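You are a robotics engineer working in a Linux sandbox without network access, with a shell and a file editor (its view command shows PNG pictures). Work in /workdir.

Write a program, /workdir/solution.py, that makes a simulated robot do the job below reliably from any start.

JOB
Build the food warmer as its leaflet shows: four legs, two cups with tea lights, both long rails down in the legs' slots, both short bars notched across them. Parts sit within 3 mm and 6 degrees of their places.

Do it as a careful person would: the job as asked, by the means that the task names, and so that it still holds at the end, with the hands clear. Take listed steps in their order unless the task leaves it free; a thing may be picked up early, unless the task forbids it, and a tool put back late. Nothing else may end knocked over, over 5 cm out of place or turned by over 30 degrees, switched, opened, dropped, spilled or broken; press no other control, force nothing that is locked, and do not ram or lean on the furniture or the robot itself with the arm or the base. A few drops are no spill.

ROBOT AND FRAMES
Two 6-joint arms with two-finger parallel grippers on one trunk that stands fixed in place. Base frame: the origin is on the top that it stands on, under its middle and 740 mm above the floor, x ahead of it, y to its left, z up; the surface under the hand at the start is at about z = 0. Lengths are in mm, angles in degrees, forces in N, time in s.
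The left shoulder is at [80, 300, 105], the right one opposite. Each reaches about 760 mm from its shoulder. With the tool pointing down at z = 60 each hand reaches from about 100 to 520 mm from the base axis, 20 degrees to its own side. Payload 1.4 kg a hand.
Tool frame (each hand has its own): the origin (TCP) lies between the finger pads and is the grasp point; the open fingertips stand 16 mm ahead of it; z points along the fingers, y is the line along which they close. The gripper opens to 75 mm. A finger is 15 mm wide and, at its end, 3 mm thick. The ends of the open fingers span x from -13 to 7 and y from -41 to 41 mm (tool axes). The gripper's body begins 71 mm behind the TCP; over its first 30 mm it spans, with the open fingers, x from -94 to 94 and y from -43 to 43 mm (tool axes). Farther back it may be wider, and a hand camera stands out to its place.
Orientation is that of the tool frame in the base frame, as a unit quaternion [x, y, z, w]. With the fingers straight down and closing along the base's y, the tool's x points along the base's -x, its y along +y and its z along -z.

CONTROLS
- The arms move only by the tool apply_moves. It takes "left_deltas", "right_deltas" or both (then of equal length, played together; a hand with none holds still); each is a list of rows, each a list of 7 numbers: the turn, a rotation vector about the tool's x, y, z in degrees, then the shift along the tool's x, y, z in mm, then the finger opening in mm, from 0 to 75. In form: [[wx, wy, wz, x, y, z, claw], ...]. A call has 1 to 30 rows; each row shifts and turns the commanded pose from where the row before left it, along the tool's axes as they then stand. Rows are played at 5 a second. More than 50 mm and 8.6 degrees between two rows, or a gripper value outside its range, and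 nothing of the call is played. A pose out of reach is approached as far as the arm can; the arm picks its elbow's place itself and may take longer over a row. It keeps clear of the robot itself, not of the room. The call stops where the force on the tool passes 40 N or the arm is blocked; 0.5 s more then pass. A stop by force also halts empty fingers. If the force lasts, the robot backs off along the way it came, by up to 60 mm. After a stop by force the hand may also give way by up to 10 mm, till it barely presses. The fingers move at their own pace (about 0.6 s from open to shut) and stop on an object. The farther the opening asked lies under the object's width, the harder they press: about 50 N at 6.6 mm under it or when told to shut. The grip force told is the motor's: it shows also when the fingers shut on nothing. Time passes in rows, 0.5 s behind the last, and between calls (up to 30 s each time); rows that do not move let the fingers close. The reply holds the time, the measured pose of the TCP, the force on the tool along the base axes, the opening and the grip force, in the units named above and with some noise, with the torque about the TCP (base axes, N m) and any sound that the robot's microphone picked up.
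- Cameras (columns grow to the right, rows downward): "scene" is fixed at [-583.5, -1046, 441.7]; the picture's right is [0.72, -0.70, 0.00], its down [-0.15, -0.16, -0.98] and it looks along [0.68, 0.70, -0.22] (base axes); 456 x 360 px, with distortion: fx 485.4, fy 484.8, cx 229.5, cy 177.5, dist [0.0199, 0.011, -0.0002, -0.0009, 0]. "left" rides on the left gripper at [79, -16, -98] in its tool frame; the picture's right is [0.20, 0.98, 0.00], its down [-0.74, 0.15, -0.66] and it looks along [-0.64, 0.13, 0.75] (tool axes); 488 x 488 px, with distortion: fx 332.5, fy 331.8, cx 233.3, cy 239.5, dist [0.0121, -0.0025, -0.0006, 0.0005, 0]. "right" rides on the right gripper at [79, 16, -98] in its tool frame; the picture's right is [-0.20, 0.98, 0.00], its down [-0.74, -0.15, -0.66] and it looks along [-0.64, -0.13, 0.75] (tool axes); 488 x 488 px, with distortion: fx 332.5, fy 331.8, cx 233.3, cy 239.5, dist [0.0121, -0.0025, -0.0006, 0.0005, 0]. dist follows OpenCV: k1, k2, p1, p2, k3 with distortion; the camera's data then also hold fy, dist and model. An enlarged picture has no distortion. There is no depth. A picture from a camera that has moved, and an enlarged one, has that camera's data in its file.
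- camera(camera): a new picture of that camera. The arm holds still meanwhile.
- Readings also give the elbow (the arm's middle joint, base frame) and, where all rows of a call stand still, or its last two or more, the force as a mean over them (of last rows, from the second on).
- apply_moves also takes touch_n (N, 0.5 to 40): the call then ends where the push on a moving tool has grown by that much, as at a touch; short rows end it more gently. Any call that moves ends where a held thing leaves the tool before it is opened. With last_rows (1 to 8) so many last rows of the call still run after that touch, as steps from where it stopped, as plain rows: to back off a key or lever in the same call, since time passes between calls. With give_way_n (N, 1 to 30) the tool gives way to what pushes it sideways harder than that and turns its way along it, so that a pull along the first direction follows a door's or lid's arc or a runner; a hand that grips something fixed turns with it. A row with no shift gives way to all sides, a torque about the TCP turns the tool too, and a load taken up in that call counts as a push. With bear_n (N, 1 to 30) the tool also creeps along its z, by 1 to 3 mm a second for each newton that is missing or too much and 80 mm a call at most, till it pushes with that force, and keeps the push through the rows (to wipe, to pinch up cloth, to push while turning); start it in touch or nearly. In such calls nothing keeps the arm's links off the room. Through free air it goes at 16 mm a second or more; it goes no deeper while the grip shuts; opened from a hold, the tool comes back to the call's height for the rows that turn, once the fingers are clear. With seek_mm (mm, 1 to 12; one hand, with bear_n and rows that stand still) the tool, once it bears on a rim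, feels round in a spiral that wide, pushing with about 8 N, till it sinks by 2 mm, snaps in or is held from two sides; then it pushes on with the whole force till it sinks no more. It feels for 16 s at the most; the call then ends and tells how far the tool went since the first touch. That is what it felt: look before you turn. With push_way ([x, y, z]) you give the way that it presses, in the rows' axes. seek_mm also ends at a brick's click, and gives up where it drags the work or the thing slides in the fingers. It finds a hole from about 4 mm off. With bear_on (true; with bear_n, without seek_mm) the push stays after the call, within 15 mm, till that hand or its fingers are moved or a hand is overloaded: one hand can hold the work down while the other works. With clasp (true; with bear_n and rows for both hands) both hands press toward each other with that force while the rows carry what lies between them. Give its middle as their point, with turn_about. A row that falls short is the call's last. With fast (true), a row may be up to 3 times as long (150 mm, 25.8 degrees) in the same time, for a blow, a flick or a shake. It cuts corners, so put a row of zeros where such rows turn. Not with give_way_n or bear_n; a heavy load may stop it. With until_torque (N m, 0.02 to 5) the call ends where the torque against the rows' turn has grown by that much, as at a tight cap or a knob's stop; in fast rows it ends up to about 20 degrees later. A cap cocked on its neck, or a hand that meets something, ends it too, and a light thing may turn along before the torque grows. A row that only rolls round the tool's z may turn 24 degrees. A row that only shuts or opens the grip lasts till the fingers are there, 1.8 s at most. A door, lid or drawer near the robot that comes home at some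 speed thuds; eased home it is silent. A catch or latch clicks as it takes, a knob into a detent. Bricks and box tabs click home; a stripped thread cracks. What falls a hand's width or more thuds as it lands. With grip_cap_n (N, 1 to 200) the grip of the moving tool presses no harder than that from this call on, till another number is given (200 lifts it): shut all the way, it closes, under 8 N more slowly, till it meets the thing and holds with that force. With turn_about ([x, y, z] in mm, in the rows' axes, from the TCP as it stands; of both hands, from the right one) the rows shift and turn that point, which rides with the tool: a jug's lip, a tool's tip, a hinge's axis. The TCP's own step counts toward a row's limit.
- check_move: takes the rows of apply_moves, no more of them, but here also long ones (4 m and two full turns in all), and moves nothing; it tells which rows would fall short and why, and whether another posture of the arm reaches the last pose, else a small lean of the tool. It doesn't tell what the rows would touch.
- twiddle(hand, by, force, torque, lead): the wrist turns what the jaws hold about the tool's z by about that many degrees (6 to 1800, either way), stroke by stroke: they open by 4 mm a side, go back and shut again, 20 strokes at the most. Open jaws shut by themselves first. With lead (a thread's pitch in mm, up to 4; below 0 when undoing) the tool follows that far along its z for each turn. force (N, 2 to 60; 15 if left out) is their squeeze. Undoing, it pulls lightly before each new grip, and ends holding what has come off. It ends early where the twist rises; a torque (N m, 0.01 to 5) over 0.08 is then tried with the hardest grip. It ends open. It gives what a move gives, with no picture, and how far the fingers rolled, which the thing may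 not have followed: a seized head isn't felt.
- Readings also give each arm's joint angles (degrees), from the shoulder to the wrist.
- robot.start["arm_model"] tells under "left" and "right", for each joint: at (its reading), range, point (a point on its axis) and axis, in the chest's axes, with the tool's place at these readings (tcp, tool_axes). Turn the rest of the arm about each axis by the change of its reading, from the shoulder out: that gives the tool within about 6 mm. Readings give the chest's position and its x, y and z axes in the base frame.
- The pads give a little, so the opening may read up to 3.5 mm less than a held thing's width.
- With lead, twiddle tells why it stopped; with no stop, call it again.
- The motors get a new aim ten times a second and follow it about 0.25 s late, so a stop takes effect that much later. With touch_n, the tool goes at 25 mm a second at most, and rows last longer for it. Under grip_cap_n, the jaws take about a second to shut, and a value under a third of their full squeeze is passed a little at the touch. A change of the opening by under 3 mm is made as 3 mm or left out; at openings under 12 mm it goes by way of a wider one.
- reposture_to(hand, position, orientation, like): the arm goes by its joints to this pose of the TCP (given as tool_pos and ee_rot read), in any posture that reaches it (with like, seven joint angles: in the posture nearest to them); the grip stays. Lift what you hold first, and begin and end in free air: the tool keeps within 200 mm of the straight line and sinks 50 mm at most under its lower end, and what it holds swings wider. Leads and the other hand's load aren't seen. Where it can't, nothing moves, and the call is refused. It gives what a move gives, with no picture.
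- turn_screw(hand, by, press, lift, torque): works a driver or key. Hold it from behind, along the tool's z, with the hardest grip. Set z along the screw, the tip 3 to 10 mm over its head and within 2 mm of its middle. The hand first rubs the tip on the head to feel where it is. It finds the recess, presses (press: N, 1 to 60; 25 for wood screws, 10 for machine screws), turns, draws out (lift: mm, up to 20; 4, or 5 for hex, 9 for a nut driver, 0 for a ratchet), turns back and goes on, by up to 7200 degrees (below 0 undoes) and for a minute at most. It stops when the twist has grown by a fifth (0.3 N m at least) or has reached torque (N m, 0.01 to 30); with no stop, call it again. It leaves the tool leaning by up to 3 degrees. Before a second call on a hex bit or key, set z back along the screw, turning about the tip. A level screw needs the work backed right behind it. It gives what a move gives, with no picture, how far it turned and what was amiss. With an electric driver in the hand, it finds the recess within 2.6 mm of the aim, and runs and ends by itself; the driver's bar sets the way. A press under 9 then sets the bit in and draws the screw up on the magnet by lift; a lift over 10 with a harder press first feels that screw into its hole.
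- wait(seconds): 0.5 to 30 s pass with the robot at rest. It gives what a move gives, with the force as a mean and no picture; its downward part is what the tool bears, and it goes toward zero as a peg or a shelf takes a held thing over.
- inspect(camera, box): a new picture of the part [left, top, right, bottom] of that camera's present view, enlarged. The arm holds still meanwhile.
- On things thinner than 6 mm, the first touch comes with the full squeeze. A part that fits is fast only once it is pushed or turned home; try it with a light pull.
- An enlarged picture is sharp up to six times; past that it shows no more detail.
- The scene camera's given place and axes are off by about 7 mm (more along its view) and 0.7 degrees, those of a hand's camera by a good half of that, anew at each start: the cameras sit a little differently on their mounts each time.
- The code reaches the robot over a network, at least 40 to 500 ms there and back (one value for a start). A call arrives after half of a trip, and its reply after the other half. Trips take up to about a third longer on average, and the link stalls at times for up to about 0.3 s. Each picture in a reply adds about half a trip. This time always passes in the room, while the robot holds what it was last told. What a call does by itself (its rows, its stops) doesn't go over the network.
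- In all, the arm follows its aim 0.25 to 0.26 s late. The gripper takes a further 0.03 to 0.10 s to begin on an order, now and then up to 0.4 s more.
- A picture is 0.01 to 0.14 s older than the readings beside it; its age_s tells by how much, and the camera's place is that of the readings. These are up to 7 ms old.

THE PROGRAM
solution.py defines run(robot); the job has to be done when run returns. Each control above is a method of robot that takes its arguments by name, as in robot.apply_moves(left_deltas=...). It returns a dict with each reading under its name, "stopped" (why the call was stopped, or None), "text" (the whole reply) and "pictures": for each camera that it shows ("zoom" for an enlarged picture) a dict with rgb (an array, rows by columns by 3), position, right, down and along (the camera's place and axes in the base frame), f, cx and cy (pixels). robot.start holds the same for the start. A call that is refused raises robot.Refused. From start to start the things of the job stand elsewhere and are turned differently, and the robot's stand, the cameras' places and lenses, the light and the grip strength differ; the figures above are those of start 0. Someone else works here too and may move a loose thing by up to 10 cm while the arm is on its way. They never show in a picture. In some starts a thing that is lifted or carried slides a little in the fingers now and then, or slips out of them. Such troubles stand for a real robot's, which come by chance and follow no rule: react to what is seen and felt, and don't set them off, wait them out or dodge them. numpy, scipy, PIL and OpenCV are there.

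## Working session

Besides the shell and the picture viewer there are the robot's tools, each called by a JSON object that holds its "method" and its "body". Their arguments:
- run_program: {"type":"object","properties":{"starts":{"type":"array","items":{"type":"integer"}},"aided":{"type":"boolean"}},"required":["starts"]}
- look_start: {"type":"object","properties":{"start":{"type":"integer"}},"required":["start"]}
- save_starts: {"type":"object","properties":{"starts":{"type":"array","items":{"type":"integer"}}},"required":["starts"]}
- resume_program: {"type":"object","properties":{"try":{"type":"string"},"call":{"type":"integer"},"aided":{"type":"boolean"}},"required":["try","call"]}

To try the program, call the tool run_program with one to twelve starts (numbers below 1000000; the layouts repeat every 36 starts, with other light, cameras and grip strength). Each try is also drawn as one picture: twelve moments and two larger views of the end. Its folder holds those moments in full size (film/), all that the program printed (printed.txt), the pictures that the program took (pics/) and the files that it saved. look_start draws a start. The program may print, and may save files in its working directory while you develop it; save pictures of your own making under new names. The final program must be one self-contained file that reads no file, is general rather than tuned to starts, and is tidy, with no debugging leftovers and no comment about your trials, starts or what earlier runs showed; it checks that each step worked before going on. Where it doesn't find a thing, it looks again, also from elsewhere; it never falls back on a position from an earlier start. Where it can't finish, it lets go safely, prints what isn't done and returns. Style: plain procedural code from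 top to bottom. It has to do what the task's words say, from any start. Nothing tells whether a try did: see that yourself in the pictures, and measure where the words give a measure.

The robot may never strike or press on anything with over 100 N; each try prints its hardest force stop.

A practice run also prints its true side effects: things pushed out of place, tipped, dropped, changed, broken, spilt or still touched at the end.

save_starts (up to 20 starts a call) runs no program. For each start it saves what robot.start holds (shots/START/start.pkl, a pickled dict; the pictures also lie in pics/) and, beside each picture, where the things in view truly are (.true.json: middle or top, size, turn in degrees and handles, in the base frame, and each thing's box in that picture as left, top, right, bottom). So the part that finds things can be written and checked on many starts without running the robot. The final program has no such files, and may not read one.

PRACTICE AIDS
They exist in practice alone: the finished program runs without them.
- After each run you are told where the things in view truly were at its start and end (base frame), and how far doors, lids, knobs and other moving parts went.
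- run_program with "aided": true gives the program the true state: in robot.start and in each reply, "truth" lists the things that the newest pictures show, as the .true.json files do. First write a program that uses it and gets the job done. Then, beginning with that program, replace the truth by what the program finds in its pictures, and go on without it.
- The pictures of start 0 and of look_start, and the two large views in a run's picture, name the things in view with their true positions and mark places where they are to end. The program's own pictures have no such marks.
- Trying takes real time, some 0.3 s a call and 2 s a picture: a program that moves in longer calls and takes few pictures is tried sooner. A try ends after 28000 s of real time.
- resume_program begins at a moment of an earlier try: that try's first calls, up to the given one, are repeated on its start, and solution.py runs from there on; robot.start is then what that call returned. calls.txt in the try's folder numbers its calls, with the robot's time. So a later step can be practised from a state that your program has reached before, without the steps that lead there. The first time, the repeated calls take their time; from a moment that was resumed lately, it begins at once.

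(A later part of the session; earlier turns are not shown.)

{"method": "run_program", "body": {"starts": [1,4,8,9,15,16,17,18,19,20,21,22], "aided": true}}

```text
start 1: the program ran to its end; ended at 1703 s after 1053 calls; force stops 0; side effects: none; picture: runs/026_start1/film.png
truly, at the start (base frame, mm): cast iron warmer base middle [420.0, 4.0, 18.0], turned 178.0 degrees; slotted brass leg middle [489.0, 219.0, 52.0], turned -104.0 degrees; slotted brass leg middle [551.0, 203.0, 52.0], turned -14.0 degrees; slotted brass leg middle [474.0, 157.0, 52.0], turned -14.0 degrees; slotted brass leg middle [536.0, 141.0, 52.0], turned -104.0 degrees; long steel rail middle [175.0, -209.0, 12.0], turned 89.0 degrees; short copper bar middle [328.0, -196.0, 20.0], turned -89.0 degrees; red candle cup middle [350.0, 148.0, 10.0], turned 147.0 degrees; tea light middle [411.0, 343.0, 12.0], turned -10.0 degrees; long steel rail middle [377.0, -286.0, 17.0], turned -96.0 degrees; short copper bar middle [229.0, -60.0, 12.0], turned 103.0 degrees; red candle cup middle [150.0, -49.0, 10.0], turned -70.0 degrees; tea light middle [310.0, 270.0, 12.0], turned 6.0 degrees; bar rack middle [388.0, -195.0, 9.0], turned -89.0 degrees; warmer leaflet middle [583.0, -315.0, 133.0], turned -90.0 degrees; leg rack middle [513.0, 180.0, 14.0], turned -104.0 degrees
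truly, at the end (base frame, mm): cast iron warmer base middle [420.0, 4.0, 18.0], turned 178.0 degrees; slotted brass leg middle [509.0, -54.0, 57.0], turned 179.0 degrees; slotted brass leg middle [332.0, 62.0, 57.0], turned -2.0 degrees; slotted brass leg middle [512.0, 57.0, 57.0], turned -2.0 degrees; slotted brass leg middle [329.0, -49.0, 57.0], turned 178.0 degrees; long steel rail middle [420.0, -52.0, 94.0], turned 178.0 degrees; short copper bar middle [379.0, 5.0, 94.0], turned -91.0 degrees; red candle cup middle [381.0, 5.0, 23.0], turned 160.0 degrees; tea light middle [460.0, 2.0, 30.0], turned -55.0 degrees; long steel rail middle [423.0, 60.0, 94.0], turned 178.0 degrees; short copper bar middle [463.0, 2.0, 94.0], turned 89.0 degrees; red candle cup middle [459.0, 2.0, 23.0], turned -25.0 degrees; tea light middle [382.0, 4.0, 30.0], turned -41.0 degrees; square post middle [435.0, -545.0, 104.0], turned -90.0 degrees; square post middle [435.0, -645.0, 104.0], turned -90.0 degrees; round plunger rod middle [435.0, -595.0, 72.0], turned -90.0 degrees
truly, parts that move: brown pizza box lid flap turns from 90 (shut) to 0 (open) degrees: 0 at the start, 0 to 0 on the way, 0 at the end
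a leg does not sit in its place
a leg does not sit in its place
a leg does not sit in its place
a leg does not sit in its place
a leg does not sit in its place
a leg is no longer where it was
a bar does not sit in its place
a bar does not sit in its place
a bar does not sit in its place
The food warmer is built.

start 4: the program ran to its end; ended at 1373 s after 806 calls; force stops 0; side effects: none; picture: runs/026_start4/film.png
truly, at the start (base frame, mm): cast iron warmer base middle [250.0, 327.0, 18.0], turned -85.0 degrees; slotted brass leg middle [320.0, 608.0, 52.0], turned -89.0 degrees; slotted brass leg middle [384.0, 609.0, 52.0], turned 1.0 degrees; slotted brass leg middle [321.0, 544.0, 52.0], turned 1.0 degrees; slotted brass leg middle [385.0, 545.0, 52.0], turned -89.0 degrees; long steel rail middle [169.0, 9.0, 12.0], turned -130.0 degrees; short copper bar middle [228.0, 159.0, 12.0], turned 0.0 degrees; red candle cup middle [461.0, 492.0, 10.0], turned -175.0 degrees; tea light middle [29.0, 497.0, 12.0], turned 132.0 degrees; long steel rail middle [407.0, 73.0, 20.0], turned -89.0 degrees; short copper bar middle [527.0, 291.0, 12.0], turned 143.0 degrees; red candle cup middle [540.0, 562.0, 10.0], turned -34.0 degrees; tea light middle [216.0, 528.0, 12.0], turned -47.0 degrees; plunger handle middle [342.0, -305.0, 16.0], turned -90.0 degrees; nozzle clip middle [237.0, -320.0, 14.0], turned -90.0 degrees; square post middle [434.0, -345.0, 104.0], turned -90.0 degrees
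truly, at the end (base frame, mm): cast iron warmer base middle [250.0, 327.0, 18.0], turned -85.0 degrees; slotted brass leg middle [202.0, 232.0, 57.0], turned -85.0 degrees; slotted brass leg middle [297.0, 422.0, 57.0], turned -85.0 degrees; slotted brass leg middle [186.0, 411.0, 57.0], turned 95.0 degrees; slotted brass leg middle [314.0, 242.0, 57.0], turned -85.0 degrees; long steel rail middle [194.0, 322.0, 94.0], turned -85.0 degrees; short copper bar middle [246.0, 369.0, 94.0], turned 5.0 degrees; red candle cup middle [255.0, 287.0, 23.0], turned -171.0 degrees; tea light middle [255.0, 287.0, 30.0], turned -29.0 degrees; long steel rail middle [306.0, 332.0, 94.0], turned 96.0 degrees; short copper bar middle [254.0, 284.0, 94.0], turned -175.0 degrees; red candle cup middle [246.0, 368.0, 23.0], turned -16.0 degrees; tea light middle [247.0, 369.0, 30.0], turned -133.0 degrees; square post middle [434.0, -345.0, 104.0], turned -90.0 degrees; stuffer base middle [362.0, -520.0, 37.0], turned -90.0 degrees; round plunger rod middle [435.0, -295.0, 72.0], turned -90.0 degrees
the right arm did not get through: it fell short
the right arm did not get through: stopped in row 12 (right hand): the arm was blocked; the commanded pose is now the measured one
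the right arm did not get through: stopped in row 4 (right hand): the arm was blocked; the commanded pose is now the measured one
the right arm did not get through: stopped in row 4 (right hand): the arm was blocked; the commanded pose is now the measured one
the right arm did not get through: stopped in row 4 (right hand): the arm was blocked; the commanded pose is now the measured one
a rail is no longer where it was
a rail is no longer where it was
The food warmer is built.

start 8: the program ran to its end; ended at 1162 s after 626 calls; force stops 0; side effects: none; picture: runs/026_start8/film.png
truly, at the start (base frame, mm): cast iron warmer base middle [355.0, 7.0, 18.0], turned -91.0 degrees; slotted brass leg middle [309.0, 269.0, 52.0], turned -93.0 degrees; slotted brass leg middle [373.0, 266.0, 52.0], turned -3.0 degrees; slotted brass leg middle [305.0, 205.0, 52.0], turned -3.0 degrees; slotted brass leg middle [369.0, 202.0, 52.0], turned -93.0 degrees; long steel rail middle [235.0, -206.0, 12.0], turned -91.0 degrees; short copper bar middle [209.0, 81.0, 12.0], turned 77.0 degrees; red candle cup middle [477.0, 298.0, 10.0], turned -22.0 degrees; tea light middle [178.0, 336.0, 12.0], turned -88.0 degrees; long steel rail middle [420.0, -242.0, 20.0], turned -86.0 degrees; short copper bar middle [127.0, -74.0, 12.0], turned 75.0 degrees; red candle cup middle [370.0, 396.0, 10.0], turned -32.0 degrees; tea light middle [190.0, -75.0, 12.0], turned -3.0 degrees; bar rack middle [360.0, -246.0, 9.0], turned -86.0 degrees; leg rack middle [339.0, 236.0, 14.0], turned -93.0 degrees; warmer leaflet middle [583.0, -315.0, 133.0], turned -90.0 degrees
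truly, at the end (base frame, mm): cast iron warmer base middle [355.0, 8.0, 18.0], turned -91.0 degrees; slotted brass leg middle [297.0, -82.0, 57.0], turned -91.0 degrees; slotted brass leg middle [409.0, -83.0, 57.0], turned -91.0 degrees; slotted brass leg middle [369.0, 202.0, 52.0], turned -93.0 degrees; long steel rail middle [236.0, -210.0, 12.0], turned -93.0 degrees; short copper bar middle [209.0, 81.0, 12.0], turned 77.0 degrees; red candle cup middle [355.0, 49.0, 23.0], turned -8.0 degrees; tea light middle [354.0, 49.0, 30.0], turned 166.0 degrees; long steel rail middle [420.0, -242.0, 20.0], turned -86.0 degrees; short copper bar middle [127.0, -74.0, 12.0], turned 75.0 degrees; red candle cup middle [355.0, -32.0, 23.0], turned -93.0 degrees; tea light middle [355.0, -33.0, 30.0], turned -20.0 degrees; square post middle [435.0, -545.0, 104.0], turned -90.0 degrees; square post middle [435.0, -645.0, 104.0], turned -90.0 degrees; round plunger rod middle [435.0, -595.0, 72.0], turned -90.0 degrees; white nozzle middle [311.0, -486.0, 28.0], turned -90.0 degrees
truly, parts that move: third window handle turns from 0 (shut) to 90 (open) degrees: 0 at the start, 0 to 0 on the way, 0 at the end; brown pizza box lid flap turns from 90 (shut) to 0 (open) degrees: 0 at the start, 0 to 0 on the way, 0 at the end
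the base is no longer where it was
a leg does not sit in its place
a leg does not go in
the base is no longer where it was
a leg does not go in
a leg is no longer where it was
a leg does not sit in its place
Not in place: leg, leg, leg, rail, rail, bar, bar

start 9: the program ran to its end; ended at 1074 s after 625 calls; force stops 0; side effects: none; picture: runs/026_start9/film.png
truly, at the start (base frame, mm): cast iron warmer base middle [226.0, 129.0, 18.0], turned -114.0 degrees; slotted brass leg middle [286.0, 413.0, 52.0], turned -80.0 degrees; slotted brass leg middle [350.0, 424.0, 52.0], turned 10.0 degrees; slotted brass leg middle [297.0, 350.0, 52.0], turned 10.0 degrees; slotted brass leg middle [360.0, 361.0, 52.0], turned -80.0 degrees; long steel rail middle [493.0, 56.0, 12.0], turned 172.0 degrees; short copper bar middle [235.0, -57.0, 12.0], turned -163.0 degrees; red candle cup middle [520.0, 234.0, 10.0], turned -30.0 degrees; tea light middle [426.0, 263.0, 12.0], turned 85.0 degrees; long steel rail middle [161.0, -119.0, 12.0], turned -2.0 degrees; short copper bar middle [355.0, -159.0, 20.0], turned -101.0 degrees; red candle cup middle [440.0, 144.0, 10.0], turned -157.0 degrees; tea light middle [194.0, 358.0, 12.0], turned -168.0 degrees; white nozzle middle [311.0, -386.0, 28.0], turned -90.0 degrees; square post middle [435.0, -445.0, 104.0], turned -90.0 degrees; leg rack middle [323.0, 387.0, 14.0], turned -80.0 degrees
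truly, at the end (base frame, mm): cast iron warmer base middle [226.0, 129.0, 18.0], turned -114.0 degrees; slotted brass leg middle [314.0, 189.0, 57.0], turned -114.0 degrees; slotted brass leg middle [138.0, 70.0, 57.0], turned -114.0 degrees; slotted brass leg middle [212.0, 234.0, 57.0], turned 66.0 degrees; slotted brass leg middle [241.0, 25.0, 57.0], turned -114.0 degrees; long steel rail middle [278.0, 107.0, 94.0], turned 66.0 degrees; short copper bar middle [209.0, 91.0, 94.0], turned 157.0 degrees; red candle cup middle [243.0, 167.0, 23.0], turned -56.0 degrees; tea light middle [244.0, 166.0, 30.0], turned 75.0 degrees; long steel rail middle [175.0, 151.0, 94.0], turned 66.0 degrees; short copper bar middle [244.0, 167.0, 94.0], turned -23.0 degrees; red candle cup middle [209.0, 93.0, 23.0], turned 179.0 degrees; tea light middle [210.0, 94.0, 30.0], turned 67.0 degrees; square post middle [435.0, -445.0, 104.0], turned -90.0 degrees; square post middle [435.0, -545.0, 104.0], turned -90.0 degrees; round plunger rod middle [435.0, -495.0, 72.0], turned -90.0 degrees
a leg does not sit in its place
a leg does not sit in its place
The food warmer is built.

start 15: the program ran to its end; ended at 1183 s after 609 calls; force stops 0; side effects: none; picture: runs/026_start15/film.png
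truly, at the start (base frame, mm): cast iron warmer base middle [342.0, 130.0, 18.0], turned -90.0 degrees; slotted brass leg middle [378.0, 367.0, 52.0], turned -86.0 degrees; slotted brass leg middle [442.0, 372.0, 52.0], turned 4.0 degrees; slotted brass leg middle [382.0, 304.0, 52.0], turned 4.0 degrees; slotted brass leg middle [446.0, 308.0, 52.0], turned -86.0 degrees; long steel rail middle [301.0, -255.0, 12.0], turned -1.0 degrees; short copper bar middle [180.0, 138.0, 12.0], turned 126.0 degrees; red candle cup middle [303.0, 317.0, 10.0], turned 64.0 degrees; tea light middle [204.0, 250.0, 12.0], turned 178.0 degrees; long steel rail middle [454.0, -35.0, 12.0], turned -92.0 degrees; short copper bar middle [179.0, -51.0, 12.0], turned 115.0 degrees; red candle cup middle [546.0, 119.0, 10.0], turned -38.0 degrees; tea light middle [189.0, 397.0, 12.0], turned -99.0 degrees; leg rack middle [412.0, 338.0, 14.0], turned -86.0 degrees; white nozzle middle [311.0, -386.0, 28.0], turned -90.0 degrees; square post middle [435.0, -445.0, 104.0], turned -90.0 degrees
truly, at the end (base frame, mm): cast iron warmer base middle [342.0, 130.0, 18.0], turned -90.0 degrees; slotted brass leg middle [286.0, 40.0, 57.0], turned -90.0 degrees; slotted brass leg middle [398.0, 220.0, 57.0], turned -90.0 degrees; slotted brass leg middle [286.0, 220.0, 57.0], turned 90.0 degrees; slotted brass leg middle [398.0, 40.0, 57.0], turned -90.0 degrees; long steel rail middle [286.0, 129.0, 94.0], turned 90.0 degrees; short copper bar middle [342.0, 172.0, 94.0], turned -179.0 degrees; red candle cup middle [341.0, 90.0, 23.0], turned 91.0 degrees; tea light middle [343.0, 169.0, 30.0], turned 102.0 degrees; long steel rail middle [398.0, 131.0, 94.0], turned -90.0 degrees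; short copper bar middle [342.0, 88.0, 94.0], turned -179.0 degrees; red candle cup middle [343.0, 170.0, 23.0], turned -62.0 degrees; tea light middle [341.0, 90.0, 30.0], turned 142.0 degrees; square post middle [435.0, -445.0, 104.0], turned -90.0 degrees; square post middle [435.0, -545.0, 104.0], turned -90.0 degrees; round plunger rod middle [435.0, -495.0, 72.0], turned -90.0 degrees
the left arm did not get through: stopped in row 12 (left hand): the held thing left the tool; the commanded pose is now the measured one
the left arm did not get through: it fell short
The food warmer is built.

start 16: the program ran to its end; ended at 905 s after 560 calls; force stops 0; side effects: none; picture: runs/026_start16/film.png
truly, at the start (base frame, mm): cast iron warmer base middle [234.0, 11.0, 18.0], turned 92.0 degrees; slotted brass leg middle [392.0, 320.0, 52.0], turned -106.0 degrees; slotted brass leg middle [453.0, 303.0, 52.0], turned -16.0 degrees; slotted brass leg middle [375.0, 259.0, 52.0], turned -16.0 degrees; slotted brass leg middle [436.0, 242.0, 52.0], turned -106.0 degrees; long steel rail middle [371.0, -244.0, 20.0], turned -89.0 degrees; short copper bar middle [291.0, -244.0, 20.0], turned -89.0 degrees; red candle cup middle [499.0, 157.0, 10.0], turned -61.0 degrees; tea light middle [241.0, 270.0, 12.0], turned -112.0 degrees; long steel rail middle [500.0, -49.0, 12.0], turned -12.0 degrees; short copper bar middle [331.0, -244.0, 20.0], turned -89.0 degrees; red candle cup middle [518.0, 43.0, 10.0], turned -120.0 degrees; tea light middle [368.0, 166.0, 12.0], turned -59.0 degrees; leg rack middle [414.0, 281.0, 14.0], turned -106.0 degrees; bar rack middle [351.0, -244.0, 9.0], turned -89.0 degrees; warmer leaflet middle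 [583.0, -315.0, 133.0], turned -90.0 degrees
truly, at the end (base frame, mm): cast iron warmer base middle [234.0, 11.0, 18.0], turned 92.0 degrees; slotted brass leg middle [181.0, -81.0, 57.0], turned 93.0 degrees; slotted brass leg middle [293.0, -77.0, 57.0], turned -88.0 degrees; slotted brass leg middle [288.0, 103.0, 57.0], turned -88.0 degrees; slotted brass leg middle [176.0, 99.0, 57.0], turned -88.0 degrees; long steel rail middle [179.0, 10.0, 94.0], turned 92.0 degrees; short copper bar middle [233.0, 54.0, 94.0], turned -178.0 degrees; red candle cup middle [233.0, 52.0, 23.0], turned -41.0 degrees; tea light middle [234.0, 52.0, 30.0], turned 147.0 degrees; long steel rail middle [291.0, 13.0, 94.0], turned 92.0 degrees; short copper bar middle [236.0, -30.0, 94.0], turned -178.0 degrees; red candle cup middle [235.0, -28.0, 23.0], turned -117.0 degrees; tea light middle [235.0, -28.0, 30.0], turned -56.0 degrees; square post middle [435.0, -545.0, 104.0], turned -90.0 degrees; square post middle [435.0, -645.0, 104.0], turned -90.0 degrees; round plunger rod middle [435.0, -595.0, 72.0], turned -90.0 degrees
truly, parts that move: third window handle turns from 0 (shut) to 90 (open) degrees: 0 at the start, 0 to 0 on the way, 0 at the end
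a cup is no longer where it was
The food warmer is built.

start 17: the program ran to its end; ended at 732 s after 422 calls; force stops 0; side effects: none; picture: runs/026_start17/film.png
truly, at the start (base frame, mm): cast iron warmer base middle [458.0, 44.0, 18.0], turned -3.0 degrees; slotted brass leg middle [371.0, 306.0, 52.0], turned -99.0 degrees; slotted brass leg middle [434.0, 296.0, 52.0], turned -9.0 degrees; slotted brass leg middle [361.0, 242.0, 52.0], turned -9.0 degrees; slotted brass leg middle [424.0, 232.0, 52.0], turned -99.0 degrees; long steel rail middle [350.0, -233.0, 20.0], turned -118.0 degrees; short copper bar middle [280.0, -195.0, 20.0], turned -118.0 degrees; tea light middle [563.0, 214.0, 12.0], turned -77.0 degrees; long steel rail middle [385.0, -252.0, 20.0], turned -118.0 degrees; short copper bar middle [299.0, 105.0, 12.0], turned -99.0 degrees; red candle cup middle [180.0, -117.0, 10.0], turned 66.0 degrees; tea light middle [191.0, 44.0, 12.0], turned 6.0 degrees; leg rack middle [397.0, 269.0, 14.0], turned -99.0 degrees; bar rack middle [333.0, -223.0, 9.0], turned -118.0 degrees; warmer leaflet middle [583.0, -315.0, 133.0], turned -90.0 degrees; white nozzle middle [311.0, -486.0, 28.0], turned -90.0 degrees
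truly, at the end (base frame, mm): cast iron warmer base middle [458.0, 44.0, 18.0], turned -3.0 degrees; slotted brass leg middle [372.0, 307.0, 52.0], turned -99.0 degrees; slotted brass leg middle [434.0, 296.0, 52.0], turned -9.0 degrees; slotted brass leg middle [545.0, -17.0, 57.0], turned -3.0 degrees; slotted brass leg middle [550.0, 95.0, 57.0], turned -3.0 degrees; long steel rail middle [350.0, -233.0, 20.0], turned -118.0 degrees; short copper bar middle [280.0, -195.0, 20.0], turned -118.0 degrees; red candle cup middle [418.0, 45.0, 23.0], turned 135.0 degrees; tea light middle [419.0, 45.0, 30.0], turned -138.0 degrees; long steel rail middle [385.0, -252.0, 20.0], turned -118.0 degrees; short copper bar middle [299.0, 105.0, 12.0], turned -99.0 degrees; red candle cup middle [498.0, 43.0, 23.0], turned 110.0 degrees; tea light middle [499.0, 43.0, 30.0], turned 37.0 degrees; square post middle [435.0, -545.0, 104.0], turned -90.0 degrees; square post middle [435.0, -645.0, 104.0], turned -90.0 degrees; white nozzle middle [311.0, -486.0, 28.0], turned -90.0 degrees
truly, parts that move: third window handle turns from 0 (shut) to 90 (open) degrees: 0 at the start, 0 to 0 on the way, 0 at the end
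the base is no longer where it was
the base is no longer where it was
the base is no longer where it was
a leg does not sit in its place
a leg is no longer where it was
Not in place: leg, leg, leg, rail, rail, bar, bar

start 18: the program ran to its end; ended at 1568 s after 836 calls; force stops 0; side effects: none; picture: runs/026_start18/film.png
truly, at the start (base frame, mm): cast iron warmer base middle [424.0, 50.0, 18.0], turned -172.0 degrees; slotted brass leg middle [430.0, 255.0, 52.0], turned -79.0 degrees; slotted brass leg middle [493.0, 267.0, 52.0], turned 11.0 degrees; slotted brass leg middle [442.0, 193.0, 52.0], turned 11.0 degrees; slotted brass leg middle [505.0, 205.0, 52.0], turned -79.0 degrees; long steel rail middle [354.0, -246.0, 20.0], turned -85.0 degrees; short copper bar middle [446.0, -223.0, 12.0], turned 94.0 degrees; red candle cup middle [320.0, 343.0, 10.0], turned 59.0 degrees; tea light middle [313.0, 256.0, 12.0], turned 78.0 degrees; long steel rail middle [394.0, -243.0, 20.0], turned -85.0 degrees; short copper bar middle [200.0, -238.0, 12.0], turned -95.0 degrees; red candle cup middle [113.0, -30.0, 10.0], turned -7.0 degrees; tea light middle [251.0, 128.0, 12.0], turned -88.0 degrees; bar rack middle [334.0, -248.0, 9.0], turned -85.0 degrees; leg rack middle [467.0, 230.0, 14.0], turned -79.0 degrees; warmer leaflet middle [583.0, -315.0, 133.0], turned -90.0 degrees
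truly, at the end (base frame, mm): cast iron warmer base middle [424.0, 50.0, 18.0], turned -172.0 degrees; slotted brass leg middle [327.0, 92.0, 57.0], turned -172.0 degrees; slotted brass leg middle [522.0, 8.0, 57.0], turned 8.0 degrees; slotted brass leg middle [505.0, 118.0, 57.0], turned 8.0 degrees; slotted brass leg middle [344.0, -18.0, 57.0], turned -172.0 degrees; long steel rail middle [433.0, -6.0, 94.0], turned 8.0 degrees; short copper bar middle [384.0, 43.0, 94.0], turned 98.0 degrees; red candle cup middle [464.0, 56.0, 23.0], turned 8.0 degrees; tea light middle [383.0, 45.0, 30.0], turned 56.0 degrees; long steel rail middle [417.0, 105.0, 94.0], turned 8.0 degrees; short copper bar middle [467.0, 55.0, 94.0], turned -81.0 degrees; red candle cup middle [384.0, 45.0, 23.0], turned 8.0 degrees; tea light middle [465.0, 56.0, 30.0], turned -80.0 degrees; square post middle [435.0, -545.0, 104.0], turned -90.0 degrees; square post middle [435.0, -645.0, 104.0], turned -90.0 degrees; round plunger rod middle [435.0, -595.0, 72.0], turned -90.0 degrees
a leg does not sit in its place
a bar does not sit in its place
a bar does not sit in its place
a bar does not sit in its place
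The food warmer is built.

start 19: the program ran to its end; ended at 1667 s after 893 calls; force stops 0; side effects: none; picture: runs/026_start19/film.png
truly, at the start (base frame, mm): cast iron warmer base middle [377.0, 51.0, 18.0], turned 2.0 degrees; slotted brass leg middle [363.0, 301.0, 52.0], turned -83.0 degrees; slotted brass leg middle [427.0, 309.0, 52.0], turned 7.0 degrees; slotted brass leg middle [371.0, 238.0, 52.0], turned 7.0 degrees; slotted brass leg middle [434.0, 245.0, 52.0], turned -83.0 degrees; long steel rail middle [401.0, -265.0, 20.0], turned -80.0 degrees; short copper bar middle [210.0, 8.0, 12.0], turned -91.0 degrees; red candle cup middle [159.0, 297.0, 10.0], turned 35.0 degrees; tea light middle [152.0, 137.0, 12.0], turned -13.0 degrees; long steel rail middle [436.0, -236.0, 20.0], turned -79.0 degrees; short copper bar middle [361.0, -272.0, 20.0], turned -80.0 degrees; red candle cup middle [293.0, 358.0, 10.0], turned -86.0 degrees; tea light middle [253.0, 271.0, 12.0], turned -170.0 degrees; leg rack middle [399.0, 273.0, 14.0], turned -83.0 degrees; bar rack middle [381.0, -268.0, 9.0], turned -80.0 degrees; warmer leaflet middle [583.0, -315.0, 133.0], turned -90.0 degrees
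truly, at the end (base frame, mm): cast iron warmer base middle [377.0, 51.0, 18.0], turned 2.0 degrees; slotted brass leg middle [469.0, -2.0, 57.0], turned 2.0 degrees; slotted brass leg middle [465.0, 110.0, 57.0], turned 2.0 degrees; slotted brass leg middle [289.0, -8.0, 57.0], turned 2.0 degrees; slotted brass leg middle [285.0, 103.0, 57.0], turned -178.0 degrees; long steel rail middle [375.0, 107.0, 94.0], turned 2.0 degrees; short copper bar middle [419.0, 52.0, 94.0], turned -88.0 degrees; red candle cup middle [337.0, 50.0, 23.0], turned -145.0 degrees; tea light middle [417.0, 51.0, 30.0], turned -12.0 degrees; long steel rail middle [379.0, -5.0, 94.0], turned 2.0 degrees; short copper bar middle [335.0, 49.0, 94.0], turned 92.0 degrees; red candle cup middle [416.0, 52.0, 23.0], turned -131.0 degrees; tea light middle [336.0, 50.0, 30.0], turned 115.0 degrees; square post middle [435.0, -545.0, 104.0], turned -90.0 degrees; square post middle [435.0, -645.0, 104.0], turned -90.0 degrees; round plunger rod middle [435.0, -595.0, 72.0], turned -90.0 degrees
truly, parts that move: third window handle turns from 0 (shut) to 90 (open) degrees: 0 at the start, 0 to 0 on the way, 0 at the end
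a light is no longer where it was
a leg does not sit in its place
a leg does not sit in its place
a leg does not sit in its place
a leg does not sit in its place
a bar does not sit in its place
The food warmer is built.

start 20: the program ran to its end; ended at 1379 s after 733 calls; force stops 1, the hardest at 40 N; side effects: none; picture: runs/026_start20/film.png
truly, at the start (base frame, mm): cast iron warmer base middle [390.0, 267.0, 18.0], turned -6.0 degrees; slotted brass leg middle [293.0, 472.0, 52.0], turned -94.0 degrees; slotted brass leg middle [357.0, 468.0, 52.0], turned -4.0 degrees; slotted brass leg middle [289.0, 408.0, 52.0], turned -4.0 degrees; slotted brass leg middle [353.0, 404.0, 52.0], turned -94.0 degrees; long steel rail middle [181.0, 79.0, 12.0], turned -173.0 degrees; short copper bar middle [308.0, -40.0, 20.0], turned -95.0 degrees; tea light middle [198.0, 199.0, 12.0], turned -165.0 degrees; long steel rail middle [499.0, 142.0, 12.0], turned -6.0 degrees; short copper bar middle [348.0, -43.0, 20.0], turned -95.0 degrees; red candle cup middle [280.0, 561.0, 10.0], turned -34.0 degrees; tea light middle [172.0, 454.0, 12.0], turned 85.0 degrees; white nozzle middle [311.0, -286.0, 28.0], turned -90.0 degrees; square post middle [435.0, -345.0, 104.0], turned -90.0 degrees; nozzle cradle middle [321.0, -285.0, 14.0], turned -90.0 degrees; round plunger rod middle [435.0, -395.0, 72.0], turned -90.0 degrees
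truly, at the end (base frame, mm): cast iron warmer base middle [390.0, 267.0, 18.0], turned -6.0 degrees; slotted brass leg middle [306.0, 332.0, 57.0], turned 175.0 degrees; slotted brass leg middle [474.0, 203.0, 57.0], turned -6.0 degrees; slotted brass leg middle [485.0, 314.0, 57.0], turned -6.0 degrees; slotted brass leg middle [295.0, 220.0, 57.0], turned -6.0 degrees; long steel rail middle [385.0, 211.0, 94.0], turned 174.0 degrees; short copper bar middle [432.0, 262.0, 94.0], turned 85.0 degrees; red candle cup middle [429.0, 264.0, 23.0], turned 118.0 degrees; tea light middle [350.0, 271.0, 30.0], turned 174.0 degrees; long steel rail middle [395.0, 322.0, 94.0], turned -6.0 degrees; short copper bar middle [348.0, 271.0, 94.0], turned 85.0 degrees; red candle cup middle [350.0, 271.0, 23.0], turned -70.0 degrees; tea light middle [429.0, 264.0, 30.0], turned -13.0 degrees; square post middle [435.0, -445.0, 104.0], turned -90.0 degrees; square post middle [435.0, -345.0, 104.0], turned -90.0 degrees; round plunger rod middle [435.0, -395.0, 72.0], turned -90.0 degrees
the left arm did not get through: stopped in row 8 (left hand): the force on the tool passed its limit at 40 N (the readings are from after the stop) (hand on the robot's body); the commanded pose is now the measured one
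the left arm did not get through: it fell short
the left arm did not get through: it fell short
the left arm did not get through: it fell short
a cup is no longer where it was
a leg does not sit in its place
the left arm did not get through: stopped in row 9 (left hand): the held thing left the tool; the commanded pose is now the measured one
the left arm did not get through: stopped in row 7 (left hand): the held thing left the tool; the commanded pose is now the measured one
the fingers missed a bar
the fingers missed a bar
The food warmer is built.

start 21: the program ran to its end; ended at 1056 s after 622 calls; force stops 0; side effects: none; picture: runs/026_start21/film.png
truly, at the start (base frame, mm): cast iron warmer base middle [286.0, 132.0, 18.0], turned -159.0 degrees; slotted brass leg middle [491.0, 231.0, 52.0], turned -62.0 degrees; slotted brass leg middle [548.0, 260.0, 52.0], turned 28.0 degrees; slotted brass leg middle [520.0, 174.0, 52.0], turned 28.0 degrees; slotted brass leg middle [577.0, 204.0, 52.0], turned -62.0 degrees; long steel rail middle [452.0, -39.0, 12.0], turned 89.0 degrees; short copper bar middle [169.0, -73.0, 12.0], turned -129.0 degrees; red candle cup middle [415.0, 417.0, 10.0], turned -110.0 degrees; tea light middle [373.0, 346.0, 12.0], turned 158.0 degrees; long steel rail middle [414.0, -216.0, 17.0], turned -84.0 degrees; short copper bar middle [325.0, -133.0, 20.0], turned -83.0 degrees; tea light middle [224.0, 300.0, 12.0], turned 167.0 degrees; white nozzle middle [311.0, -386.0, 28.0], turned -90.0 degrees; square post middle [435.0, -445.0, 104.0], turned -90.0 degrees; nozzle cradle middle [321.0, -385.0, 14.0], turned -90.0 degrees; leg rack middle [534.0, 217.0, 14.0], turned -62.0 degrees
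truly, at the end (base frame, mm): cast iron warmer base middle [286.0, 132.0, 18.0], turned -159.0 degrees; slotted brass leg middle [391.0, 112.0, 57.0], turned 21.0 degrees; slotted brass leg middle [223.0, 47.0, 57.0], turned 21.0 degrees; slotted brass leg middle [182.0, 151.0, 57.0], turned 22.0 degrees; slotted brass leg middle [350.0, 217.0, 57.0], turned -159.0 degrees; long steel rail middle [267.0, 184.0, 94.0], turned 21.0 degrees; short copper bar middle [248.0, 117.0, 94.0], turned -68.0 degrees; red candle cup middle [249.0, 118.0, 23.0], turned -163.0 degrees; tea light middle [323.0, 148.0, 30.0], turned 75.0 degrees; long steel rail middle [307.0, 80.0, 94.0], turned 21.0 degrees; short copper bar middle [326.0, 148.0, 94.0], turned -69.0 degrees; red candle cup middle [323.0, 147.0, 23.0], turned -150.0 degrees; tea light middle [249.0, 119.0, 30.0], turned 69.0 degrees; square post middle [435.0, -445.0, 104.0], turned -90.0 degrees; square post middle [435.0, -545.0, 104.0], turned -90.0 degrees; round plunger rod middle [435.0, -495.0, 72.0], turned -90.0 degrees
a leg does not sit in its place
something is in the way to a rail
The food warmer is built.

start 22: the program ran to its end; ended at 904 s after 463 calls; force stops 0; side effects: none; picture: runs/026_start22/film.png
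truly, at the start (base frame, mm): cast iron warmer base middle [349.0, 382.0, 18.0], turned 172.0 degrees; slotted brass leg middle [246.0, 644.0, 52.0], turned -76.0 degrees; slotted brass leg middle [308.0, 659.0, 52.0], turned 14.0 degrees; slotted brass leg middle [262.0, 582.0, 52.0], turned 14.0 degrees; slotted brass leg middle [324.0, 597.0, 52.0], turned -76.0 degrees; long steel rail middle [341.0, 147.0, 20.0], turned -110.0 degrees; short copper bar middle [75.0, 122.0, 12.0], turned 138.0 degrees; red candle cup middle [172.0, 313.0, 10.0], turned 23.0 degrees; tea light middle [83.0, 561.0, 12.0], turned -152.0 degrees; long steel rail middle [379.0, 133.0, 20.0], turned -110.0 degrees; short copper bar middle [304.0, 160.0, 20.0], turned -110.0 degrees; red candle cup middle [97.0, 705.0, 10.0], turned -101.0 degrees; tea light middle [110.0, 444.0, 12.0], turned 7.0 degrees; square post middle [385.0, -295.0, 103.0], turned -90.0 degrees; round plunger rod middle [385.0, -245.0, 72.0], turned -90.0 degrees; square post middle [385.0, -195.0, 104.0], turned -90.0 degrees
truly, at the end (base frame, mm): cast iron warmer base middle [349.0, 382.0, 18.0], turned 172.0 degrees; slotted brass leg middle [447.0, 426.0, 57.0], turned 172.0 degrees; slotted brass leg middle [268.0, 451.0, 57.0], turned -8.0 degrees; slotted brass leg middle [262.0, 582.0, 52.0], turned 13.0 degrees; slotted brass leg middle [253.0, 340.0, 57.0], turned -7.0 degrees; long steel rail middle [341.0, 147.0, 20.0], turned -110.0 degrees; short copper bar middle [75.0, 122.0, 12.0], turned 138.0 degrees; red candle cup middle [388.0, 376.0, 23.0], turned -43.0 degrees; long steel rail middle [379.0, 133.0, 20.0], turned -110.0 degrees; short copper bar middle [304.0, 160.0, 20.0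], turned -110.0 degrees; tea light middle [389.0, 376.0, 30.0], turned -105.0 degrees; square post middle [385.0, -295.0, 104.0], turned -90.0 degrees; stuffer base middle [312.0, -470.0, 37.0], turned -90.0 degrees; stuffer leaflet middle [546.0, -510.0, 133.0], turned -90.0 degrees; steel barrel middle [382.0, -660.0, 50.0], turned -90.0 degrees; leg rack middle [285.0, 620.0, 14.0], turned -76.0 degrees
the left arm did not get through: it fell short
a leg does not sit in its place
a leg is no longer where it was
no leg is within reach
a leg is no longer where it was
a leg is no longer where it was
a leg is no longer where it was
Not in place: leg, leg, rail, rail, bar, bar
```

```bash
cd /workdir; ls; ls runs | tail -20; wc -l src/*.py; cat tools/lg.sh; tools/lg.sh 026_start1 "TROUBLE|CHECK|PASSED|SLID" 200
```

```text
exp
pics
runs
shots
solution.py
src
src_021
src_022
src_024
src_026
start0
tools
024_start15
024_start2
024_start4
024_start5
024_start6
024_start8
024_start9
025_start0
026_start1
026_start15
026_start16
026_start17
026_start18
026_start19
026_start20
026_start21
026_start22
026_start4
026_start8
026_start9
  167 src/a_geometry.py
  101 src/b_models.py
  185 src/c_fit.py
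  129 src/d_arm.py
   77 src/e_room.py
  218 src/f_find.py
  248 src/g_plan.py
  169 src/h_move.py
  225 src/i_look.py
  370 src/j_work.py
 1889 total
#!/bin/bash
# lg.sh RUNDIR [pattern]
grep -v candidate /workdir/runs/$1/dbg.txt | sed 's/ sd \[.*//; s/np.float64//g' | grep -E "${2:-.}" | cut -c1-${3:-140}
[114  340s] PASSED cup 6.10 height 0.59 [ 0.61  0.74  0.59 -0.29 -0.2  -0.3 ]
[120  348s] CHECK cup 0.75 [ 1.02  0.1   0.79 -0.01 -0.21  0.  ] free 0.74 [  0.98   0.12   0.83   0.07  -0.19 -29.98]
[145  381s] PASSED cup 6.10 height 0.59 [ 0.81 -0.5   0.59 -0.47 -0.14 -0.13]
[151  388s] CHECK cup 0.78 [ 0.78 -0.69  0.47  0.11 -0.07 -0.  ] free 0.78 [  0.76  -0.7    0.5    0.11  -0.04 -15.06]
[180  424s] PASSED light 15 height 1.14 [-0.93 -0.03  1.14 -0.08  0.56 -0.14]
[186  431s] CHECK light 0.75 [ 0.31  0.05  0.68  0.22 -0.1  -0.  ] free 0.75 [  0.12   0.15   0.84   0.32   0.11 -29.63]
[217  466s] PASSED light 15 height 2.15 [ 1.07  0.1   2.15  0.01 -0.18 -0.12]
[223  473s] CHECK light 0.75 [ 1.64 -1.36  0.32 -0.24 -0.04 -0.  ] free 0.76 [  1.62  -1.36   0.36  -0.25  -0.14 -45.15]
[297  558s] PASSED leg 22 height 1.37 [-0.4   0.95  1.34  0.56 -0.25 -0.05]
[308  571s] CHECK leg 0.64 [-0.34  0.29  0.14 -0.08  0.12  0.31] free 0.67 [   0.07    1.91   89.87  126.49 -125.67    1.65]
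[308  571s] TROUBLE a leg does not sit in its place
[345  624s] SLID leg 0.71 [-0.32 -0.02  1.29  0.48  1.09  0.49]
[356  648s] PASSED leg 22 height 0.52 [ 4.33 -0.57  0.27  0.14 -2.03  0.23]
[362  657s] CHECK leg 0.58 [ 0.62  0.3   0.22 -0.51 -0.04  0.36] free 0.66 [ 3.58 -0.36 -0.87 -0.64 -0.58 -0.39]
[365  663s] CHECK leg 0.66 [0.01 0.12 0.09 0.14 0.02 0.91] free 0.74 [   0.12   -1.45   89.83 -177.87   -0.31   -0.08]
[365  663s] TROUBLE a leg does not sit in its place
[405  719s] PASSED leg 22 height 0.29 [-2.   -0.28  0.03 -0.41  2.07 -0.41]
[411  728s] CHECK leg 0.61 [ 0.26  0.25  0.48  0.02 -0.14  0.51] free 0.57 [  -1.49   -0.1    90.4  -179.66   -0.82   -1.8 ]
[427  758s] SLID leg 0.56 [ 8.32  0.12  9.81 -1.81 -1.99 -0.98]
[430  766s] SLID leg 0.67 [ 9.24 -0.24 10.13  0.02  1.9   0.29]
[456  832s] PASSED leg 22 height -0.19 [-0.44  2.24 -0.23  1.46 -0.27 -0.14]
[462  841s] CHECK leg 0.50 [ 0.26  0.22 -0.08 -0.15  0.19 -0.15] free 0.63 [  0.43   1.89  89.57 177.84  -0.04  -0.03]
[465  848s] CHECK leg 0.50 [ 0.24 -0.13 -0.21 -0.1   0.17  0.38] free 0.60 [  0.5    0.9   88.65 175.57   0.61  -0.12]
[465  848s] TROUBLE a leg does not sit in its place
[503  909s] PASSED leg 22 height -0.56 [ 2.44  0.57 -0.62 -0.13 -0.45 -0.33]
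[509  918s] CHECK leg 0.61 [ 0.14  0.14  0.17  0.08  0.18 -0.15] free 0.65 [  -0.36   -0.14   89.78  126.78 -126.44   -1.82]
[512  927s] CHECK leg 0.51 [ 0.8  -0.89  0.15  0.09 -0.11 -0.79] free 0.70 [  0.44   0.45  85.8  176.87  -1.48   0.87]
[512  927s] TROUBLE a leg does not sit in its place
[563 1009s] PASSED leg 22 height -0.80 [ 3.02  0.09 -0.9   0.03 -0.83 -0.69]
[569 1019s] CHECK leg 0.55 [ 0.66 -0.78  0.58 -0.18  0.24 -0.6 ] free 0.47 [   5.26   -0.39   86.54 -126.1   123.7    -2.64]
[619 1102s] PASSED leg 22 height 0.73 [-0.72  2.51  0.72  1.37 -0.06  0.66]
[625 1110s] CHECK leg 0.55 [ 0.22  0.16 -0.27 -0.12  0.11 -0.39] free 0.63 [   0.25    1.13   88.83  126.3  -126.85    1.79]
[628 1115s] CHECK leg 0.64 [ 0.21  0.07 -0.18 -0.18  0.2   0.05] free 0.63 [   0.6    -1.09   87.33 -127.8   126.19    0.95]
[631 1123s] CHECK leg 0.59 [ 0.15 -0.05 -0.15 -0.    0.45 -0.17] free 0.67 [   0.83    0.1    88.26  126.58 -126.61    0.74]
[631 1123s] TROUBLE a leg does not sit in its place
[673 1191s] PASSED leg 22 height -0.80 [ 2.96 -0.06 -1.01  0.22 -1.71  0.09]
[679 1201s] CHECK leg 0.69 [ 0.39  0.17 -0.06 -0.31  0.17 -0.08] free 0.68 [   0.71    0.56   88.5  -126.99  126.92   -1.31]
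[684 1209s] TROUBLE a leg is no longer where it was
[723 1288s] PASSED leg 22 height -0.47 [ 1.09 -0.02 -0.52 -0.26 -0.44 -0.09]
[729 1296s] CHECK leg 0.67 [ 0.07 -0.39  0.04 -0.12  0.16 -0.03] free 0.68 [  -0.45   -0.38   89.35 -179.98   -0.19   -0.49]
[758 1331s] PASSED rail 14 height -0.64 [ 0.98 -0.33 -1.21  0.3   0.36 -0.01]
[764 1338s] CHECK rail 0.63 [-0.42  0.14 -0.21 -0.01 -0.1  -0.33] free 0.67 [ 2.64  0.39 -2.7  -0.34 -1.08 -0.49]
[769 1345s] CHECK rail 0.73 [ 0.39  0.02 -0.24 -2.02  0.1   0.03] free 0.74 [ 0.42 -0.2  -0.48 -2.    0.37 -0.22]
[800 1395s] PASSED rail 14 height -1.35 [ 1.76  0.9  -1.36  0.26  0.01  0.04]
[806 1405s] CHECK rail 0.70 [ 0.25  0.99 -0.49 -0.55  0.07 -0.41] free 0.72 [ 3.36  0.72 -2.64 -0.33 -0.66 -0.33]
[810 1412s] CHECK rail 0.83 [ 0.13 -0.06 -0.03  1.06  0.08 -0.08] free 0.83 [ 0.16 -0.04 -0.04  1.1   0.12 -0.04]
[851 1494s] PASSED bar 24 height 0.53 [ 0.3  -0.19  0.23  0.18 -0.27  0.1 ]
[857 1508s] CHECK bar 0.63 [ 0.49 -0.81 -0.33 -0.34 -0.06 -0.01] free 0.71 [  -5.21   -1.1    -3.23   -0.37    0.23 -179.99]
[860 1514s] CHECK bar 0.72 [ 0.97 -1.93 -1.16 -1.27  0.09 -0.33] free 0.80 [   0.61   -2.47   -1.73    0.64   -1.26 -179.69]
[860 1514s] TROUBLE a bar does not sit in its place
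[905 1593s] PASSED bar 24 height -0.19 [-0.01 -0.1  -0.29 -0.18  0.09 -0.51]
[911 1606s] CHECK bar 0.70 [-0.16 -1.05 -0.29 -0.44  0.03  0.03] free 0.80 [ 2.25 -2.86 -3.24 -4.   -1.75  0.25]
[914 1614s] CHECK bar 0.74 [-0.13 -2.22 -1.07 -1.82  0.02 -0.01] free 0.77 [-0.12 -2.52 -1.43 -1.61 -0.06  0.06]
[918 1625s] CHECK bar 0.65 [ 0.39 -1.26 -0.35 -1.73 -0.02  0.17] free 0.75 [-0.34 -2.43 -2.06 -1.27 -0.02  0.17]
[918 1625s] TROUBLE a bar does not sit in its place
[943 1678s] SLID bar 0.64 [ 1.06  0.25 -1.31 -0.24  0.21 -0.14]
[963 1732s] PASSED bar 24 height 0.65 [ 1.28  0.97  0.11 -0.03 -0.48  0.27]
[969 1745s] CHECK bar 0.62 [-0.63 -1.52 -0.32 -0.16  0.01 -0.2 ] free 0.69 [ -5.92  -1.64  -1.62  -0.37  -0.09 179.82]
[974 1757s] CHECK bar 0.65 [ 0.35 -1.45 -0.16 -2.01  0.03  0.  ] free 0.73 [ -0.3   -2.8   -1.59   0.16   2.25 179.93]
[974 1757s] TROUBLE a bar does not sit in its place
[1002 1809s] PASSED bar 24 height 3.55 [ 0.03 -1.72  1.94 -0.55 -1.45 -0.25]
[1008 1819s] CHECK bar 0.71 [ 0.23 -0.82 -0.06 -0.17  0.04 -0.24] free 0.74 [ 0.78 -0.93 -0.63  0.06 -0.33 -0.12]
[1013 1828s] CHECK bar 0.63 [-0.52 -1.92 -0.72 -1.16 -0.07  0.26] free 0.63 [-0.25 -2.35 -1.23 -1.11  0.48 -0.15]
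[1042 1874s] PASSED bar 24 height -0.89 [ 1.28  0.06 -1.22 -0.06 -0.3   0.1 ]
[1048 1885s] CHECK bar 0.75 [-0.15 -2.25 -0.13 -5.2  -0.    0.26] free 0.79 [ 2.59 -2.46 -3.54 -4.81 -1.67  0.36]
[1051 1891s] CHECK bar 0.74 [-0.41 -1.22 -0.66 -2.13 -0.    0.36] free 0.76 [-0.44 -1.4  -0.9  -1.98 -0.03  0.39]
```

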